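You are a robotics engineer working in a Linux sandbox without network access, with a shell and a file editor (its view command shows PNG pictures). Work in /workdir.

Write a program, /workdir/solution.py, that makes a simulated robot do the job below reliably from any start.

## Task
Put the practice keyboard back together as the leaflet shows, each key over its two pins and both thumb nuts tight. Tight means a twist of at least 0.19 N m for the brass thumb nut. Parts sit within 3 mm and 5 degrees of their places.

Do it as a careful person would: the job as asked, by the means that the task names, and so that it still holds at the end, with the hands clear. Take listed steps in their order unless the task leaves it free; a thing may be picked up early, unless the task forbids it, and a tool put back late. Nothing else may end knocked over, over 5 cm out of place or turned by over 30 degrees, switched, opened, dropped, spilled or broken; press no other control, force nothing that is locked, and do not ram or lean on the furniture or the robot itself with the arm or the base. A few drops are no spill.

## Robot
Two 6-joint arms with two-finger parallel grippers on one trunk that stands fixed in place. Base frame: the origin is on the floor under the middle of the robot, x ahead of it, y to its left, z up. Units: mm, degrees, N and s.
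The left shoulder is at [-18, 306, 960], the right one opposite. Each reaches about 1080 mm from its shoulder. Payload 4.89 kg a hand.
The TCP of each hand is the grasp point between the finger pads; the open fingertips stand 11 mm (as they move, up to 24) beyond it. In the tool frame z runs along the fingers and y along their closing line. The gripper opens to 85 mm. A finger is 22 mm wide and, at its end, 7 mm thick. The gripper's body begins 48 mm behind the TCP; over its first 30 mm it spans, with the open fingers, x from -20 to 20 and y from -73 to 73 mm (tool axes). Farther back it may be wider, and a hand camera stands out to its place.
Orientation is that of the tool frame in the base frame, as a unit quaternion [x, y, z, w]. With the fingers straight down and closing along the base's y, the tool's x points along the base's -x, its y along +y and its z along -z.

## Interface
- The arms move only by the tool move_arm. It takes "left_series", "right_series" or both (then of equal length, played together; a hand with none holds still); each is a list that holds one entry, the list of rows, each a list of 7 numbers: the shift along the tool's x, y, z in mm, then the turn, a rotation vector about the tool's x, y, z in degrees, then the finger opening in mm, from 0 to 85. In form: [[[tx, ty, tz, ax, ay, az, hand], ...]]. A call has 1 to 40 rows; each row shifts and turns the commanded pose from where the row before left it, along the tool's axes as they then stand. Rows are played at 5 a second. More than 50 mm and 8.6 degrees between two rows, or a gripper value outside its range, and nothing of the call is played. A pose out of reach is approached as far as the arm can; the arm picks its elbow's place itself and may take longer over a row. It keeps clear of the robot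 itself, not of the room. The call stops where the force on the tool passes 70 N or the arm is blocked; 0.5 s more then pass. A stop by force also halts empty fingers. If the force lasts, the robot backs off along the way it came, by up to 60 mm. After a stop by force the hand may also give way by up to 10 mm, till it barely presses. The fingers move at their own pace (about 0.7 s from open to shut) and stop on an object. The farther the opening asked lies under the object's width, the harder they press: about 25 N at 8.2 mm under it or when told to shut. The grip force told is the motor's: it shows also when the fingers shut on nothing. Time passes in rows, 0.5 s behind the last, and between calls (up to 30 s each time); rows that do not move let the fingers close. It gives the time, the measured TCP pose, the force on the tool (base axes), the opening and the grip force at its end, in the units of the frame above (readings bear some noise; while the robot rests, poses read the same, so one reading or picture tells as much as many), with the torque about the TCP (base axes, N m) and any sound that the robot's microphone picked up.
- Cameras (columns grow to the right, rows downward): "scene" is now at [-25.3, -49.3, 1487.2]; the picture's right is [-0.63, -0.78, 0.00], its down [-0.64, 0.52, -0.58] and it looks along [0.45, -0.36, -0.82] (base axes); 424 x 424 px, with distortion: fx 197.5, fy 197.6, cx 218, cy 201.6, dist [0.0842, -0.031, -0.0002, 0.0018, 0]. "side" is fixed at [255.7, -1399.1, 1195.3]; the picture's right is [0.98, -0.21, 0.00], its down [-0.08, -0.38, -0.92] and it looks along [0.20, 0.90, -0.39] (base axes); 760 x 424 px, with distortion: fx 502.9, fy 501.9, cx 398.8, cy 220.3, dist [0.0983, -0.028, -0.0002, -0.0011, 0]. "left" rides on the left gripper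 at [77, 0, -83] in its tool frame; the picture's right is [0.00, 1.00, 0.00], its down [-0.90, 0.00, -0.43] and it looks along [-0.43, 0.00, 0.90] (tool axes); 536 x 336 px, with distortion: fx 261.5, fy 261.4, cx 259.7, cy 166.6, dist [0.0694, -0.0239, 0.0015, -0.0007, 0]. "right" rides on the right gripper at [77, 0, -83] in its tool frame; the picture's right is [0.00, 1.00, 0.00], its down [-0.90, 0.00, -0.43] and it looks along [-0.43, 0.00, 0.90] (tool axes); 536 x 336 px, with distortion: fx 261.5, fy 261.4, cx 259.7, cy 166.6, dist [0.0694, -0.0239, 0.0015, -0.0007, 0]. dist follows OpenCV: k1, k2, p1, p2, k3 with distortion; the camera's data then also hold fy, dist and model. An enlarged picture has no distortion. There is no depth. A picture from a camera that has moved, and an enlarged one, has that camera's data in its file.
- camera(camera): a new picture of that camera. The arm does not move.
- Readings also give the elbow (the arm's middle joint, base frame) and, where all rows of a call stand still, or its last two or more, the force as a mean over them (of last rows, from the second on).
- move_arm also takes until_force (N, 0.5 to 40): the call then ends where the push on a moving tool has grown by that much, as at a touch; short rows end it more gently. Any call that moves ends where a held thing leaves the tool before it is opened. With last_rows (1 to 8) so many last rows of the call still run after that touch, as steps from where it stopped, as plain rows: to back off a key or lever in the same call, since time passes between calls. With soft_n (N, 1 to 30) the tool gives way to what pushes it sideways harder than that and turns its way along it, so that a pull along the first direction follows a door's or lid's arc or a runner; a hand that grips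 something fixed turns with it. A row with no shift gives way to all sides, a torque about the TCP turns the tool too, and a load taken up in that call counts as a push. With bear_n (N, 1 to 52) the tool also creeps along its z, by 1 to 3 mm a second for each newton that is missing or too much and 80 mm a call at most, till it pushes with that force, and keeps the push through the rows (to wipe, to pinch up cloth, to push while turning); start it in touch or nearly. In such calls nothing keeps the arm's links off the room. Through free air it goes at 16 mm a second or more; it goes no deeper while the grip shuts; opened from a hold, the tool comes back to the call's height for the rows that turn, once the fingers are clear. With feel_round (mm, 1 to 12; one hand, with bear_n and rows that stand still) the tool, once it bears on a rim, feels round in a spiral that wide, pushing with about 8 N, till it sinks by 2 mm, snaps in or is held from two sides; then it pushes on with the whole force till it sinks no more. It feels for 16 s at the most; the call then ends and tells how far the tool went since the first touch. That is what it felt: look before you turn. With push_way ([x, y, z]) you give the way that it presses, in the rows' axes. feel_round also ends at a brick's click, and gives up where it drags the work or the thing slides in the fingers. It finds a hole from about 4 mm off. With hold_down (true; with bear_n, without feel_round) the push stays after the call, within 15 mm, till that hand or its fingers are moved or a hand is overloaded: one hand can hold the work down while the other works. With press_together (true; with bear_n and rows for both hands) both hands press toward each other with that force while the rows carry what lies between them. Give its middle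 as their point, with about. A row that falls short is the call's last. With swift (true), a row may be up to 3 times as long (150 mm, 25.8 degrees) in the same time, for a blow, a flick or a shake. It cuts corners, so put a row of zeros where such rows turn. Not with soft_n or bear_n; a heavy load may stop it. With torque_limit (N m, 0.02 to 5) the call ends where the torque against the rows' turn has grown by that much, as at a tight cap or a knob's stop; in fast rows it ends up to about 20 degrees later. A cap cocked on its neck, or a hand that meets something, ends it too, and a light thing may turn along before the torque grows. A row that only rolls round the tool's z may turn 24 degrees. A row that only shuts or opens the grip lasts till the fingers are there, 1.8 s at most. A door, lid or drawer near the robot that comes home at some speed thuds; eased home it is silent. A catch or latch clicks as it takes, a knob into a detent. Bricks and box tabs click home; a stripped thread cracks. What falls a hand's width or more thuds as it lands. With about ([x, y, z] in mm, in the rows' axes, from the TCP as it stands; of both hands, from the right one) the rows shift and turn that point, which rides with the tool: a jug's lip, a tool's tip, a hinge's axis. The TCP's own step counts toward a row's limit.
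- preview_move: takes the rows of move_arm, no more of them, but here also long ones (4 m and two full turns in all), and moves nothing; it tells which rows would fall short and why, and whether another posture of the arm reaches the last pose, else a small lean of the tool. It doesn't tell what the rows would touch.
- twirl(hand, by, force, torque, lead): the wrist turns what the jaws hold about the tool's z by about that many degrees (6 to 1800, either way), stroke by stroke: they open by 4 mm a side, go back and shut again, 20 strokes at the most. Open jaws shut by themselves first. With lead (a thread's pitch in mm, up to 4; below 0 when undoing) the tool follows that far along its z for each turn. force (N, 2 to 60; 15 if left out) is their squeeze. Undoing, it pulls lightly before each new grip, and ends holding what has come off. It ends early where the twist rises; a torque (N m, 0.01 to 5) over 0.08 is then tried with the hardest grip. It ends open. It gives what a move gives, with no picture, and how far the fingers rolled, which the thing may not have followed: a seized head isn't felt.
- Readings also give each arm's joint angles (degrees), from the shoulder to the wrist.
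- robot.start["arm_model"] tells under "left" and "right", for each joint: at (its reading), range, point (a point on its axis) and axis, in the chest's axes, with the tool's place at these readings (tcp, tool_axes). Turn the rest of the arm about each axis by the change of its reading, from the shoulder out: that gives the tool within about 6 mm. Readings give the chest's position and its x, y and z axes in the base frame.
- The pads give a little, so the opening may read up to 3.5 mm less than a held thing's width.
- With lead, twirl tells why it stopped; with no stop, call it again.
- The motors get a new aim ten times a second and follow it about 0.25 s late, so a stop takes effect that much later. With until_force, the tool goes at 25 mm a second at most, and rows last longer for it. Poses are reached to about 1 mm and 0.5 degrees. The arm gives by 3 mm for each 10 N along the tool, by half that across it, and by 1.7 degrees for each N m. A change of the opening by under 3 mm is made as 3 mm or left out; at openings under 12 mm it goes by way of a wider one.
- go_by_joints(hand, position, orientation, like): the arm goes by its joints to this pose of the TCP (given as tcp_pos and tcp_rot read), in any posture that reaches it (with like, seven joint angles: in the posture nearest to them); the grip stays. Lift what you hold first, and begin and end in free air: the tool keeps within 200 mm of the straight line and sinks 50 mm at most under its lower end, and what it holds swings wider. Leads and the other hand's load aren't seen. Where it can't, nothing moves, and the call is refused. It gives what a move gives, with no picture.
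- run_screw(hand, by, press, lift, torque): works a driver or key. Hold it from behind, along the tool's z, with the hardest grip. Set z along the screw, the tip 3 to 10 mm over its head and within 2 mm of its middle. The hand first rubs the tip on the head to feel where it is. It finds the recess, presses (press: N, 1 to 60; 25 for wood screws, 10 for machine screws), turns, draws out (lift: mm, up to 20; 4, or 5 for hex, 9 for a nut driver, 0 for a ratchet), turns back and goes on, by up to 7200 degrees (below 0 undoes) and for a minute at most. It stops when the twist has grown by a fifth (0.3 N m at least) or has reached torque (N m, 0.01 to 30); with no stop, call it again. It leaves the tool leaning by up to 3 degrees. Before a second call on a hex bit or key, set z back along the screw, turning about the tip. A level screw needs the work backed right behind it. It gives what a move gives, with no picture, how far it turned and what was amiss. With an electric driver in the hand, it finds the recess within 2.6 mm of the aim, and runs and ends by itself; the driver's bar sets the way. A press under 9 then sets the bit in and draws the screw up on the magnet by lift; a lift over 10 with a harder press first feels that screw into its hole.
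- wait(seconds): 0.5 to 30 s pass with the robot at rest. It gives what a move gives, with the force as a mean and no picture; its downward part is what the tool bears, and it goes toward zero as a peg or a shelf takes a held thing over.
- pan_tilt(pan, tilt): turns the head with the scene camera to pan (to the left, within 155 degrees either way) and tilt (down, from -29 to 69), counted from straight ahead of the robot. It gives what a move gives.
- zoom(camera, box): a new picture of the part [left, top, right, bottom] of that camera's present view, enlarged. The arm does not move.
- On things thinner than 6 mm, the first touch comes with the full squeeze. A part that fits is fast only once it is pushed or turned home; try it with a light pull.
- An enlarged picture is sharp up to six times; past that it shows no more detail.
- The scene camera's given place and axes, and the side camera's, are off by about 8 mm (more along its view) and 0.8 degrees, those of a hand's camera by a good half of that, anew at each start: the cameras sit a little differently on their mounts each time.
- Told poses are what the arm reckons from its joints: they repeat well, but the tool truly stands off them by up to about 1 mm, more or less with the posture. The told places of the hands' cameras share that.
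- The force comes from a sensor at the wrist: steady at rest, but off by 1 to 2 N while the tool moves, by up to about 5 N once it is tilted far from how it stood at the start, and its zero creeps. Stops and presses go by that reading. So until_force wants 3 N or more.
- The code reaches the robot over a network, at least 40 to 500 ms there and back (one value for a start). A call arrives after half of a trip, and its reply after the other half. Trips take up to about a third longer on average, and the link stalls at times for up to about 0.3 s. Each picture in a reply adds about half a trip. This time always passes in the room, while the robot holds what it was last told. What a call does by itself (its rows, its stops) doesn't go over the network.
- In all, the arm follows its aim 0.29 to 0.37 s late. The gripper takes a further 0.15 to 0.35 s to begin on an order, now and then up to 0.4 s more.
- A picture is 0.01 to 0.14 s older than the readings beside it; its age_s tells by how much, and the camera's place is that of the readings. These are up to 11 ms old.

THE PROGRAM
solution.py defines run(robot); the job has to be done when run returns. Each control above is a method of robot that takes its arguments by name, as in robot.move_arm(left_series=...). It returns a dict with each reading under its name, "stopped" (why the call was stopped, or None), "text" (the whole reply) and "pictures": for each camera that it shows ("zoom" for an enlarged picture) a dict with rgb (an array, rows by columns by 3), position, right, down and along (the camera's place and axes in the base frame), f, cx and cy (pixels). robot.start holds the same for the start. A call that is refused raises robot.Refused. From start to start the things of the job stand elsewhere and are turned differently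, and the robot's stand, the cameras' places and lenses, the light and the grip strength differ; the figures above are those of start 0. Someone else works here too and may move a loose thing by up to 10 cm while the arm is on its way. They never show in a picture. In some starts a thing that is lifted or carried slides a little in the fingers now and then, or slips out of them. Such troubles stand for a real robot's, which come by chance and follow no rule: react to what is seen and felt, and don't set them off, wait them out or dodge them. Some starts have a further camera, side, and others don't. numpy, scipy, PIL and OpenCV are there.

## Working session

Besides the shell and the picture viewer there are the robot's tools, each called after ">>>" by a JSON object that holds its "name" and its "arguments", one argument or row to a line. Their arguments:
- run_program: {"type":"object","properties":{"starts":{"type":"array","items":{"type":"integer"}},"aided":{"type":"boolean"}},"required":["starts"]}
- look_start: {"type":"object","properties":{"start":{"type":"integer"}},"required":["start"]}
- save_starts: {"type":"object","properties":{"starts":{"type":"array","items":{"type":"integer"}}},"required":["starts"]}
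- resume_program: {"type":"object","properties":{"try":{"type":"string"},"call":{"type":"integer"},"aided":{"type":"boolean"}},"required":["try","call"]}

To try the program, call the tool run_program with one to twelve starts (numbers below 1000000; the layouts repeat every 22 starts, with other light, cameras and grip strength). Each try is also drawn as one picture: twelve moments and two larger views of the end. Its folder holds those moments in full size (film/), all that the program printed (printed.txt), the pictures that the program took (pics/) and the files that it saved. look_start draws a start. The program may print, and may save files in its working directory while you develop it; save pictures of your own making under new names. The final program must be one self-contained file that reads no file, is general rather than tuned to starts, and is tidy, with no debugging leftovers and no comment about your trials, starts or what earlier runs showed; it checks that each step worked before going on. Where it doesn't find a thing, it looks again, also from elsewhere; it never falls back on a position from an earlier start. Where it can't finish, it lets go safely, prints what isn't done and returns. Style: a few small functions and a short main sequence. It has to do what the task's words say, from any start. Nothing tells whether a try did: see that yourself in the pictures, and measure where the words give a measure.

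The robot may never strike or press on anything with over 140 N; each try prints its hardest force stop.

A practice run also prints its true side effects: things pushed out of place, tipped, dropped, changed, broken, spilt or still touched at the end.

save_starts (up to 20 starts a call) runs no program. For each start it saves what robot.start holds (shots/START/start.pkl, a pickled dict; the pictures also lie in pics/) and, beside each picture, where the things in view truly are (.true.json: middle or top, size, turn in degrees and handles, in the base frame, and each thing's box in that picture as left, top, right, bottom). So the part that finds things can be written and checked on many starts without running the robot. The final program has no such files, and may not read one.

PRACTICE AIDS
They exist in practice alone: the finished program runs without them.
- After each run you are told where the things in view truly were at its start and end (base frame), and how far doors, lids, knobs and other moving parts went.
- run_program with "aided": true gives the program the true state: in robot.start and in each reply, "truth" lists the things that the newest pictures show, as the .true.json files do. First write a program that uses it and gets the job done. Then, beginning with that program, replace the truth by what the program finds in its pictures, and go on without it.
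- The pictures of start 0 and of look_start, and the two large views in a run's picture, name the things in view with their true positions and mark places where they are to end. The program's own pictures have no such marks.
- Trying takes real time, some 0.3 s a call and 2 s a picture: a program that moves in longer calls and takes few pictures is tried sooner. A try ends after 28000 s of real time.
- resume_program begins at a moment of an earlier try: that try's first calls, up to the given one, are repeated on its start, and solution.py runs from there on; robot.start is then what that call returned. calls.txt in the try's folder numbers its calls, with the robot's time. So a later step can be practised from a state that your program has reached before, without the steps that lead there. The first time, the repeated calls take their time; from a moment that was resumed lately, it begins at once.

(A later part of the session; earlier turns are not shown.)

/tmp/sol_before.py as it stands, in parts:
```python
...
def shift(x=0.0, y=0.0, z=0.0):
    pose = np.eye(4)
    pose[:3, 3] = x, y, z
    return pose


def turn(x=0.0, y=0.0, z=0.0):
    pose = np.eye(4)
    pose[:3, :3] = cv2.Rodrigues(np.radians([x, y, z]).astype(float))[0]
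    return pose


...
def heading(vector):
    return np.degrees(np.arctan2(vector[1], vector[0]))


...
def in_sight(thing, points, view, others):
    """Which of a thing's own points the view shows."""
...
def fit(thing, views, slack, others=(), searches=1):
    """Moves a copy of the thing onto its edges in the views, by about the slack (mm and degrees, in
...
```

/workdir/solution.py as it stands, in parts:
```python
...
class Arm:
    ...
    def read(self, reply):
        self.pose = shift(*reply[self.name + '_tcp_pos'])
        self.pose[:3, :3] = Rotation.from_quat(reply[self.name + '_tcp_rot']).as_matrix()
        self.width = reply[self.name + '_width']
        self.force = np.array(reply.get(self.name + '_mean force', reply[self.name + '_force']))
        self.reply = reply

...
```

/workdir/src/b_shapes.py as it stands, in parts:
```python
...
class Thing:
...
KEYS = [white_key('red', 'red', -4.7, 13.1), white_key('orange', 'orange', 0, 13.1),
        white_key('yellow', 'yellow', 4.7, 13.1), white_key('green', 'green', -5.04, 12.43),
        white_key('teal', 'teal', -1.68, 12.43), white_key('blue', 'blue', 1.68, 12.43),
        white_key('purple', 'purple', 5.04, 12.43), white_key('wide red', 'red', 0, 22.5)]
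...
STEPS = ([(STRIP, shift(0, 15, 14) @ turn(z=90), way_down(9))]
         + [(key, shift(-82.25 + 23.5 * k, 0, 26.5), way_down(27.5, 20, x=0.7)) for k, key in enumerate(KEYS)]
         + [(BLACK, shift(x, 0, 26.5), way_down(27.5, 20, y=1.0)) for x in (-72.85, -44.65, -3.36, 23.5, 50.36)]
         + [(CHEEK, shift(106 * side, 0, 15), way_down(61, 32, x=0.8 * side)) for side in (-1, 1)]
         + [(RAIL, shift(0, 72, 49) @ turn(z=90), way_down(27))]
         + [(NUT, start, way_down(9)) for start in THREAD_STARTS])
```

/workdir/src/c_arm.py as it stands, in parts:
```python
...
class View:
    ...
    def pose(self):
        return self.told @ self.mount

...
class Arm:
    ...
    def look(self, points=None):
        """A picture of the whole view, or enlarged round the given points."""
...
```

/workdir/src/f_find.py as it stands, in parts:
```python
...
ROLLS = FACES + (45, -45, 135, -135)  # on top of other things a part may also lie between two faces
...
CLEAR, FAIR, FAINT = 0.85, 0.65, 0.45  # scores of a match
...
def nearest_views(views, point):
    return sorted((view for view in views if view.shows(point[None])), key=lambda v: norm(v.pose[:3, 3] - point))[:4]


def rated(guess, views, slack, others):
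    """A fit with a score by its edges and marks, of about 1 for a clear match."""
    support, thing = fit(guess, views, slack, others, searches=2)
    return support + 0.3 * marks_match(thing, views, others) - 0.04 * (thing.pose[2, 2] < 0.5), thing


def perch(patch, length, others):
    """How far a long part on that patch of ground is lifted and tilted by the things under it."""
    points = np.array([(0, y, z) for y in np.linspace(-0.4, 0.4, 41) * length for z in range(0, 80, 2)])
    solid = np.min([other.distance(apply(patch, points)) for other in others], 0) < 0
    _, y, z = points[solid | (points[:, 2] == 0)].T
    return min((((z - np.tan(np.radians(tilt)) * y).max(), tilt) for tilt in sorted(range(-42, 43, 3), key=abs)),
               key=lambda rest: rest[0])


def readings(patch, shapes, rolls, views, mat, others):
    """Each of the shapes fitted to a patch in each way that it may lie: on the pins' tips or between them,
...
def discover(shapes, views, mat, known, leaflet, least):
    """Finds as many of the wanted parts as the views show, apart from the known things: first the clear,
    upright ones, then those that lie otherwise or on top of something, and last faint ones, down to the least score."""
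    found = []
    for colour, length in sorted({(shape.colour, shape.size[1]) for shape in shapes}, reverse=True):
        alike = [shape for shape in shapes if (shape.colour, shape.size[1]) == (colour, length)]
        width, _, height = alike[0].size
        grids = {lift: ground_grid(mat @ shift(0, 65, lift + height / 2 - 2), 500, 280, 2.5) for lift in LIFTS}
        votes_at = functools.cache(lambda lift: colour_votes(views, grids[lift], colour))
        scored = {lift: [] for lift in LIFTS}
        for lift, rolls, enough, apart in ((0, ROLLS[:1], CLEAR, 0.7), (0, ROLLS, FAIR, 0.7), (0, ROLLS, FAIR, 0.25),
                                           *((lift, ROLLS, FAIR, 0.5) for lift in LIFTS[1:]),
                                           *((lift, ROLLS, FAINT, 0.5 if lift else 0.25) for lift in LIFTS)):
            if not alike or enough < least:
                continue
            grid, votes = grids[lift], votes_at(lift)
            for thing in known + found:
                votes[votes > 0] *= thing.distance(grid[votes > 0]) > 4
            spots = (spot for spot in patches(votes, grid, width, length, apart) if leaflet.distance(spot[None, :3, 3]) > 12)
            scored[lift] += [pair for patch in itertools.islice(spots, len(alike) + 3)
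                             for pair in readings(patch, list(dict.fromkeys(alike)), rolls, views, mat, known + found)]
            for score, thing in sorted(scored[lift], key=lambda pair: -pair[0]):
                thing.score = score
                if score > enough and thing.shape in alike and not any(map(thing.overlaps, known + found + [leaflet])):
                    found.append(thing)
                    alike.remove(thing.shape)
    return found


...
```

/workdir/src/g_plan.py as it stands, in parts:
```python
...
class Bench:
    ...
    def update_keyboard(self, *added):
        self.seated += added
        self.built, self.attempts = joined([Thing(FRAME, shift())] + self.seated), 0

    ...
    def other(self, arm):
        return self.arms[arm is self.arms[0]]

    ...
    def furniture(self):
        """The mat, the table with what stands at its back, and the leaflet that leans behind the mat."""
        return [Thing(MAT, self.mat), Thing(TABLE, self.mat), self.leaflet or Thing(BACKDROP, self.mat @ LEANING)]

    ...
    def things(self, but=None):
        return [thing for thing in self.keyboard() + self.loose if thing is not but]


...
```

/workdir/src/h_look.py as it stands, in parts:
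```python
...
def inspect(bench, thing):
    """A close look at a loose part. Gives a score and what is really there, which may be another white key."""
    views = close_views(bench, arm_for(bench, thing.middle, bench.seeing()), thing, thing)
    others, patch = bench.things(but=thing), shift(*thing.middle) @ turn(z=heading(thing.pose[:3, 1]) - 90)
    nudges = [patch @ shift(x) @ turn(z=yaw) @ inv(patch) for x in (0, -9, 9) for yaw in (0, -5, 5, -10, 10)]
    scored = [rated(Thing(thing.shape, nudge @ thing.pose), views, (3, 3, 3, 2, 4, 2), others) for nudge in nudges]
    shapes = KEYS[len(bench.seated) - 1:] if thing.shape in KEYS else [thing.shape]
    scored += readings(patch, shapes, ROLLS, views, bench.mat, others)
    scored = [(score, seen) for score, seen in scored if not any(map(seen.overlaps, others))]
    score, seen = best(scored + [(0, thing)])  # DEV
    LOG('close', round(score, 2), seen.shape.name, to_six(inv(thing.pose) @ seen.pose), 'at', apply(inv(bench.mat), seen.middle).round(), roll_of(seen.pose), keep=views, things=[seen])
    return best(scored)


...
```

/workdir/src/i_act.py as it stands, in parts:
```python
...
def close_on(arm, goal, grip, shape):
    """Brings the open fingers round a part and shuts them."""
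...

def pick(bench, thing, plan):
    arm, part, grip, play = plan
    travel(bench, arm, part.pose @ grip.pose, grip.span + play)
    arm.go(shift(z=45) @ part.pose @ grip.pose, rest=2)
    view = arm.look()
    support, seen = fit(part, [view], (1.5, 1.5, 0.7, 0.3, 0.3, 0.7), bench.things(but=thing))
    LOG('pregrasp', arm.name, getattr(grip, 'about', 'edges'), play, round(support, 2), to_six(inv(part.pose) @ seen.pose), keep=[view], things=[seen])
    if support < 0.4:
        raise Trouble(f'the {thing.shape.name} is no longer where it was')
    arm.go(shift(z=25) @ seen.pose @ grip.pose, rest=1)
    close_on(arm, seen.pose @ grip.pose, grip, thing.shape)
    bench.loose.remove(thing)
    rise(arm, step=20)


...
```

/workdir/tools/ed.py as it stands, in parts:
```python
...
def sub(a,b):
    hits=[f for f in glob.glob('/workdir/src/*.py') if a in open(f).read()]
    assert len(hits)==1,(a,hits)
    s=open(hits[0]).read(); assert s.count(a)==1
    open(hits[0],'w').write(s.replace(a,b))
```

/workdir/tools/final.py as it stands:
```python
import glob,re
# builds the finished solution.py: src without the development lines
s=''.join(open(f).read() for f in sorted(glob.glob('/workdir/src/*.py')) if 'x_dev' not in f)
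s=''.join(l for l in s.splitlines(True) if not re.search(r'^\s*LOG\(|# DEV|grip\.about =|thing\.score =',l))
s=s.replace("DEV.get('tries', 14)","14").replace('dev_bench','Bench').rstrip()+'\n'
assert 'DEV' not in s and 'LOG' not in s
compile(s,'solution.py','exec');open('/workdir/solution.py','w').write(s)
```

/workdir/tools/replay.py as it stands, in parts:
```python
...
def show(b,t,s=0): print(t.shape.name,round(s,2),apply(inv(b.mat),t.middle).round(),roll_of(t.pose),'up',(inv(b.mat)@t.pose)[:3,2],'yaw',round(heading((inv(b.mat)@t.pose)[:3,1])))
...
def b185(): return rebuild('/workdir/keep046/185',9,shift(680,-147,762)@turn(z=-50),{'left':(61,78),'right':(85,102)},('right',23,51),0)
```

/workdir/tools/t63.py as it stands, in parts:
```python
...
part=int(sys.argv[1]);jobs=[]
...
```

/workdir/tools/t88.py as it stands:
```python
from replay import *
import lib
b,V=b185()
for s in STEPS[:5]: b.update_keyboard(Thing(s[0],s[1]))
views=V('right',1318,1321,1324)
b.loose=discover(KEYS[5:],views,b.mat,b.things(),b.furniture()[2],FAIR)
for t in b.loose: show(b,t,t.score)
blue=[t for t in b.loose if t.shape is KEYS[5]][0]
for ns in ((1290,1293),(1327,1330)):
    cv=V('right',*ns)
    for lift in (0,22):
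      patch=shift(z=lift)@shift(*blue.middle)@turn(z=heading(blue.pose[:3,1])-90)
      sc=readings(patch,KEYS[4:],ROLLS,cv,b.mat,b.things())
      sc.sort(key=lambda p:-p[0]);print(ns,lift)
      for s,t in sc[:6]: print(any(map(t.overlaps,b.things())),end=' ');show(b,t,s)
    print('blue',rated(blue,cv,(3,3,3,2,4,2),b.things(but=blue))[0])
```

```bash
cd /workdir && cat tools/ed.py && cat tools/t63.py
cat > tools/e90.py <<'E'
from ed import *
sub('''def perch(patch, length, others):''','''def is_phantom(score, thing, views, others):
    """Whether a match fills the room of a known thing, or would hide much of one that shows far more clearly."""
    def in_view(other, *hiding):
        return sum(in_sight(other, other.shape.edges[:, 0], view, hiding).sum() for view in views)

    views = nearest_views(views, thing.middle)
    hidden = (other for other in others if in_view(other, thing) < 0.6 * in_view(other))
    return any(map(thing.overlaps, others)) or any(
        rated(other, views, (2, 2, 1, 0.5, 0.5, 1), [])[0] > max(CLEAR, score + 0.25) for other in hidden)


def perch(patch, length, others):''')
sub('''thing.shape in alike and not any(map(thing.overlaps, known + found + [leaflet])):''',
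    '''thing.shape in alike and not is_phantom(score, thing, views, known + found + [leaflet]):''')
sub('''if not any(map(seen.overlaps, others))]''','''if not is_phantom(score, seen, views, others)]''')
sub('''    close_on(arm, seen.pose @ grip.pose, grip, thing.shape)
    bench.loose.remove(thing)
''','''    bench.loose.remove(thing)
    close_on(arm, seen.pose @ grip.pose, grip, thing.shape)
''')
E
cd tools && python e90.py && cat > t89.py <<'E'
from replay import *
import lib,time
b,V=b185()
for s in STEPS[:5]: b.update_keyboard(Thing(s[0],s[1]))
views=V('right',1318,1321,1324)
b.loose=discover(KEYS[5:],views,b.mat,b.things(),b.furniture()[2],FAIR)
blue=[t for t in b.loose if t.shape is KEYS[5]][0]
share=lambda t,cv:sum(in_sight(blue,blue.shape.edges[:,0],v,[t]).sum() for v in cv)/sum(in_sight(blue,blue.shape.edges[:,0],v,[]).sum() for v in cv)
for ns in ((1290,1293),(1327,1330),(1364,1367),(1402,1405),(23,26,30,33,37,40,44,47,51),(1318,1321,1324)):
    cv=nearest_views(V('right',*ns),blue.middle)
    patch=shift(*blue.middle)@turn(z=heading(blue.pose[:3,1])-90)
    sc=readings(patch,KEYS[4:],ROLLS,cv,b.mat,b.things())
    sc.sort(key=lambda p:-p[0]);print(ns,len(sc))
    for s,t in sc[:4]: print(is_phantom(s,t,cv,b.things()),round(share(t,cv),2),end=' ');show(b,t,s)
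    t0=time.time();print('kept',[round(s,2) for s,t in sc if not is_phantom(s,t,cv,b.things())][:4],round(time.time()-t0,1),'s')
for ns in ((1318,1321,1324),(1355,1358,1361),(23,26,30,33,37,40,44,47,51)):
    for t in discover(KEYS[4:5],V('right',*ns),b.mat,b.things(),b.furniture()[2],FAINT): show(b,t,t.score)
E
time python t89.py
```

```text
import glob
def sub(a,b):
    hits=[f for f in glob.glob('/workdir/src/*.py') if a in open(f).read()]
    assert len(hits)==1,(a,hits)
    s=open(hits[0]).read(); assert s.count(a)==1
    open(hits[0],'w').write(s.replace(a,b))
import os;os.environ['OMP_NUM_THREADS']=os.environ['OPENBLAS_NUM_THREADS']='1'
from lib import *
import re
cv2.setNumThreads(1)
part=int(sys.argv[1]);jobs=[]
for f in sorted(sum((glob.glob(f'/workdir/runs/0{n}_*/log.txt') for n in (29,33,34,25)),[]),reverse=True):
    sought=None;c=0
    for l in open(f):
        m=re.search(r'\] sought (\d+)',l)
        if m: sought=int(m[1])
        m=re.search(r'\] stock (\d+) #(\d+)',l)
        if m and sought and c<6: jobs.append((f.split('/')[-2],int(m[2]),sought,int(m[1])));c+=1
if len(sys.argv)>2: jobs=[j for j in jobs if f'{j[0]} {j[1]}\n' in open('/tmp/diffs.txt').readlines()]
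print(len(jobs),'jobs',flush=True)
leafs={}
for run,k,sought,have in jobs[part::2]:
    d=kept(run,k);b=bench_from(d);st=d['state'];n=sought-(19-have);old=b.loose[len(b.loose)-n:];b.loose=b.loose[:len(b.loose)-n]
    if st.get('leaflet') is not None: b.leaflet=Thing(LEAFLET,st['leaflet'])
    else: b.leaflet=spot_leaflet(kept(run,1)['views'],b.mat)[1]
    t0=time.time();new=discover(b.missing(),d['views'],b.mat,b.things(),b.furniture()[2],FAINT if len(d['views'])>3 else FAIR)
    same=lambda a,c:a.shape is c.shape and norm(a.middle-c.middle)<5 and (roll_of(a.pose)==roll_of(c.pose))
    txt=lambda t:(t.shape.name,round(float(getattr(t,'score',0)),2),t.middle.round().astype(int).tolist(),roll_of(t.pose))
    lost=[txt(t) for t in old if not any(same(t,u) for u in new)];won=[txt(t) for t in new if not any(same(t,u) for u in old)]
    print('DIFF' if lost or won else 'same',run,k,len(d['views']),sought,round(time.time()-t0),'old:',lost,'new:',won,flush=True)
(1290, 1293) 64
True 0.31 teal dot key 0.58 [-355. -102.   31.] 90 up [-1.    0.02 -0.07] yaw 89
True 0.37 teal dot key 0.56 [-346.  -95.   14.] 0 up [-0.01 -0.05  1.  ] yaw 91
True 0.26 blue dot key 0.51 [-350. -102.   23.] 90 up [-0.87 -0.03 -0.49] yaw 91
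True 0.35 teal dot key 0.51 [-355. -102.   25.] 180 up [-0.11 -0.02 -0.99] yaw 90
kept [] 1.3 s
(1327, 1330) 64
True 0.35 blue dot key 0.64 [-352. -102.   26.] 90 up [-0.93 -0.02 -0.36] yaw 90
True 0.34 purple dot key 0.49 [-347. -102.   25.] 180 up [ 0.03 -0.02 -1.  ] yaw 90
True 0.3 purple dot key 0.48 [-339. -102.   27.] -90 up [ 0.72 -0.03 -0.69] yaw 90
True 0.36 wide red dot key 0.47 [-350. -107.   22.] 90 up [0.93 0.03 0.35] yaw -89
kept [] 0.6 s
(1364, 1367) 64
True 0.86 blue dot key 0.58 [-349.  -95.    8.] 0 up [ 0.14 -0.    0.99] yaw 90
True 0.29 teal dot key 0.57 [-355. -101.   31.] 90 up [-1.    0.02 -0.07] yaw 89
True 0.23 blue dot key 0.53 [-349. -102.   24.] 90 up [-0.87 -0.01 -0.5 ] yaw 91
True 0.35 purple dot key 0.48 [-347. -102.   26.] 180 up [ 0.02 -0.02 -1.  ] yaw 90
kept [] 0.5 s
(1402, 1405) 64
True 0.88 teal dot key 0.59 [-349.  -94.    8.] 180 up [-0.14  0.01 -0.99] yaw 90
True 0.29 purple dot key 0.55 [-349. -102.   21.] 90 up [-0.9  -0.02 -0.44] yaw 90
True 0.23 blue dot key 0.5 [-342. -102.   24.] 180 up [ 0.69 -0.   -0.72] yaw 90
True 0.27 teal dot key 0.48 [-352. -101.   22.] 90 up [-0.82  0.01 -0.57] yaw 90
kept [] 1.0 s
(23, 26, 30, 33, 37, 40, 44, 47, 51) 64
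True 0.27 wide red dot key 0.65 [-350. -105.   29.] -90 up [-0.99 -0.   -0.16] yaw -90
True 0.35 teal dot key 0.63 [-351. -106.   31.] -90 up [-0.99  0.   -0.15] yaw -90
True 0.32 blue dot key 0.62 [-351. -105.   30.] -90 up [-0.99 -0.   -0.15] yaw -90
True 0.29 teal dot key 0.55 [-350. -106.   35.] 90 up [-0.95  0.02 -0.3 ] yaw 89
kept [] 1.6 s
(1318, 1321, 1324) 64
True 0.16 teal dot key 0.76 [-346.  -95.   11.] 0 up [-0.  0.  1.] yaw 88
True 0.19 blue dot key 0.7 [-346.  -96.   13.] 180 up [ 0.01 -0.02 -1.  ] yaw 88
True 0.23 teal dot key 0.68 [-351.  -96.   14.] 180 up [-0.38 -0.02 -0.93] yaw 91
True 0.18 purple dot key 0.63 [-350.  -96.   13.] 0 up [-0.03  0.03  1.  ] yaw 91
kept [] 0.9 s
teal dot key 0.67 [-456.  -85.    2.] 90 up [-1.   -0.02  0.01] yaw 91
teal dot key 0.66 [-456.  -85.    1.] 90 up [-1.   -0.02  0.01] yaw 91
teal dot key 0.8 [-237.   95.   10.] 180 up [-0.    0.01 -1.  ] yaw 91
real	0m37.753s
user	1m4.377s
sys	0m0.633s
```

```bash
cd /workdir/tools && cat > e91.py <<'E'
from ed import *
sub('''    bench.loose.remove(thing)
    close_on(arm, seen.pose @ grip.pose, grip, thing.shape)
''','''    close_on(arm, seen.pose @ grip.pose, grip, thing.shape)
''')
sub('''    view = arm.look()
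    support, seen = fit(part, [view], (1.5, 1.5, 0.7, 0.3, 0.3, 0.7), bench.things(but=thing))
''','''    bench.loose.remove(thing)
    view = arm.look()
    support, seen = fit(part, [view], (1.5, 1.5, 0.7, 0.3, 0.3, 0.7), bench.things())
''')
sub('''def pick(bench, thing, plan):
''','''def pick(bench, thing, plan):
    """Takes up a loose part. If that fails, the part has to be found anew."""
''')
E
python e91.py; ls /tmp/*.txt; nproc
(python t63.py 0 > /tmp/r15_0.txt 2>&1 &) ; timeout 570 python t63.py 1 > /tmp/r15_1a.txt 2>&1 & sleep 5; echo started
```

```text
/tmp/a.txt
/tmp/b.txt
/tmp/diffs.txt
/tmp/q0.txt
/tmp/q1.txt
/tmp/r0.txt
/tmp/r1.txt
2
started
```

```bash
cd /workdir/tools && pkill -f "t63.py"; sleep 1; python t63.py 0 > /tmp/r15_0.txt 2>&1 & cd /workdir/tools && python t63.py 1 > /tmp/r15_1.txt 2>&1; wait; grep -c same /tmp/r15_?.txt; grep -h DIFF /tmp/r15_?.txt | cut -c1-260
```

```text
Still running in the background as job /tmp/bash_jobs.1000/053789cd49de (pid 10000).
```

```bash
cat /tmp/bash_jobs.1000/053789cd49de/stdout; echo ---; ls -la /tmp/[qr]?.txt; grep -c same /tmp/r0.txt /tmp/r1.txt; grep -h DIFF /tmp/r0.txt /tmp/r1.txt | cut -c1-260; awk '{s+=$6} END{print s}' /tmp/r0.txt /tmp/r1.txt;  awk '{s+=$6} END{print s}' /tmp/r15_0.txt /tmp/r15_1.txt
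```

```text
/tmp/r15_0.txt:40
/tmp/r15_1.txt:35
DIFF 034_start118 186 3 1 4 old: [('thumb nut', 0.0, [729, 141, 763], 0)] new: [('thumb nut', 0.83, [664, 42, 831], 0)]
DIFF 033_start74 1 10 19 15 old: [('rail', 0.0, [431, 271, 770], 90)] new: [('rail', 1.03, [1063, -181, 764], 0)]
DIFF 025_start54 118 3 1 2 old: [('cheek block', 0.0, [421, -432, 769], -90)] new: [('cheek block', 0.76, [421, -432, 769], 90)]
DIFF 025_start54 152 12 1 8 old: [] new: [('thumb nut', 0.85, [347, -595, 835], 0)]
DIFF 025_start54 185 3 1 6 old: [] new: [('thumb nut', 0.88, [347, -595, 835], 0)]
DIFF 025_start51 134 12 1 7 old: [] new: [('thumb nut', 0.82, [298, -570, 836], 0)]
DIFF 025_start51 170 3 1 5 old: [] new: [('thumb nut', 0.86, [298, -570, 835], 0)]
DIFF 034_start118 215 3 1 5 old: [] new: [('thumb nut', 0.87, [660, 36, 835], 0)]
DIFF 033_start90 1 10 19 17 old: [('cheek block', 0.0, [426, 312, 761], -90)] new: [('cheek block', 0.76, [426, 312, 761], 90)]
DIFF 033_start74 143 12 1 1 old: [] new: [('rail', 1.01, [1064, -181, 764], 0)]
DIFF 033_start74 147 3 1 1 old: [] new: [('rail', 0.74, [1069, -181, 760], 0)]
DIFF 033_start70 112 3 1 2 old: [('cheek block', 0.0, [783, -97, 777], 0)] new: [('cheek block', 1.1, [783, -97, 777], 180)]
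DIFF 025_start54 151 3 1 3 old: [] new: [('thumb nut', 0.74, [607, -781, 790], -90)]
DIFF 025_start54 183 3 1 5 old: [] new: [('thumb nut', 0.85, [347, -595, 835], 0)]
DIFF 025_start52 1 10 19 26 old: [('rail', 0.0, [434, 279, 761], -90), ('cheek block', 0.0, [504, 243, 776], 0)] new: [('rail', 1.04, [1064, -181, 765], 0), ('cheek block', 1.05, [516, 228, 776], 0)]
DIFF 025_start52 122 12 1 1 old: [] new: [('rail', 1.04, [1064, -181, 765], 0)]
DIFF 025_start51 133 3 1 5 old: [] new: [('thumb nut', 0.85, [298, -570, 835], 0)]
DIFF 025_start51 168 3 1 5 old: [] new: [('thumb nut', 0.84, [299, -570, 835], 0)]
---
-rw-r--r-- 1 agent agent  615 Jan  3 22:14 /tmp/q0.txt
-rw-r--r-- 1 agent agent  674 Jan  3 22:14 /tmp/q1.txt
-rw-r--r-- 1 agent agent 2434 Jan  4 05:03 /tmp/r0.txt
-rw-r--r-- 1 agent agent 2634 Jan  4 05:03 /tmp/r1.txt
/tmp/r0.txt:40
/tmp/r1.txt:35
DIFF 034_start118 186 3 1 5 old: [('thumb nut', 0.0, [729, 141, 763], 0)] new: [('thumb nut', 0.83, [664, 42, 831], 0)]
DIFF 033_start74 1 10 19 14 old: [('rail', 0.0, [431, 271, 770], 90)] new: [('rail', 1.03, [1063, -181, 764], 0)]
DIFF 025_start54 118 3 1 3 old: [('cheek block', 0.0, [421, -432, 769], -90)] new: [('cheek block', 0.76, [421, -432, 769], 90)]
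DIFF 025_start54 152 12 1 9 old: [] new: [('thumb nut', 0.85, [347, -595, 835], 0)]
DIFF 025_start54 185 3 1 7 old: [] new: [('thumb nut', 0.88, [347, -595, 835], 0)]
DIFF 025_start51 134 12 1 8 old: [] new: [('thumb nut', 0.82, [298, -570, 836], 0)]
DIFF 025_start51 170 3 1 6 old: [] new: [('thumb nut', 0.86, [298, -570, 835], 0)]
DIFF 034_start118 215 3 1 6 old: [] new: [('thumb nut', 0.87, [660, 36, 835], 0)]
DIFF 033_start90 1 10 19 24 old: [('cheek block', 0.0, [426, 312, 761], -90)] new: [('cheek block', 0.76, [426, 312, 761], 90)]
DIFF 033_start74 143 12 1 1 old: [] new: [('rail', 1.01, [1064, -181, 764], 0)]
DIFF 033_start74 147 3 1 1 old: [] new: [('rail', 0.74, [1069, -181, 760], 0)]
DIFF 033_start70 112 3 1 2 old: [('cheek block', 0.0, [783, -97, 777], 0)] new: [('cheek block', 1.1, [783, -97, 777], 180)]
DIFF 025_start54 151 3 1 4 old: [] new: [('thumb nut', 0.74, [607, -781, 790], -90)]
DIFF 025_start54 183 3 1 6 old: [] new: [('thumb nut', 0.85, [347, -595, 835], 0)]
DIFF 025_start52 1 10 19 31 old: [('rail', 0.0, [434, 279, 761], -90), ('cheek block', 0.0, [504, 243, 776], 0)] new: [('rail', 1.04, [1064, -181, 765], 0), ('cheek block', 1.05, [516, 228, 776], 0)]
DIFF 025_start52 122 12 1 2 old: [] new: [('rail', 1.04, [1064, -181, 765], 0)]
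DIFF 025_start51 133 3 1 6 old: [] new: [('thumb nut', 0.85, [298, -570, 835], 0)]
DIFF 025_start51 168 3 1 8 old: [] new: [('thumb nut', 0.84, [299, -570, 835], 0)]
1266
1029
```

```bash
cd /workdir && python tools/final.py && mkdir -p bak/v15 && cp src/*.py bak/v15/ && cp solution.py bak/solution_047.py && diff bak/solution_046.py solution.py; python -c "import ast,sys;ast.parse(open('solution.py').read())"; grep -n "LOG\|DEV" solution.py | head; df -h /workdir | tail -1
```

```text
668a669,679
> def is_phantom(score, thing, views, others):
>     """Whether a match fills the room of a known thing, or would hide much of one that shows far more clearly."""
>     def in_view(other, *hiding):
>         return sum(in_sight(other, other.shape.edges[:, 0], view, hiding).sum() for view in views)
> 
>     views = nearest_views(views, thing.middle)
>     hidden = (other for other in others if in_view(other, thing) < 0.6 * in_view(other))
>     return any(map(thing.overlaps, others)) or any(
>         rated(other, views, (2, 2, 1, 0.5, 0.5, 1), [])[0] > max(CLEAR, score + 0.25) for other in hidden)
> 
> 
720c731
<                 if score > enough and thing.shape in alike and not any(map(thing.overlaps, known + found + [leaflet])):
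---
>                 if score > enough and thing.shape in alike and not is_phantom(score, thing, views, known + found + [leaflet]):
1156c1167
<     scored = [(score, seen) for score, seen in scored if not any(map(seen.overlaps, others))]
---
>     scored = [(score, seen) for score, seen in scored if not is_phantom(score, seen, views, others)]
1274a1286
>     """Takes up a loose part. If that fails, the part has to be found anew."""
1277a1290
>     bench.loose.remove(thing)
1279c1292
<     support, seen = fit(part, [view], (1.5, 1.5, 0.7, 0.3, 0.3, 0.7), bench.things(but=thing))
---
>     support, seen = fit(part, [view], (1.5, 1.5, 0.7, 0.3, 0.3, 0.7), bench.things())
1284d1296
<     bench.loose.remove(thing)
/dev/vda        252G   17G   66G  20% /
```

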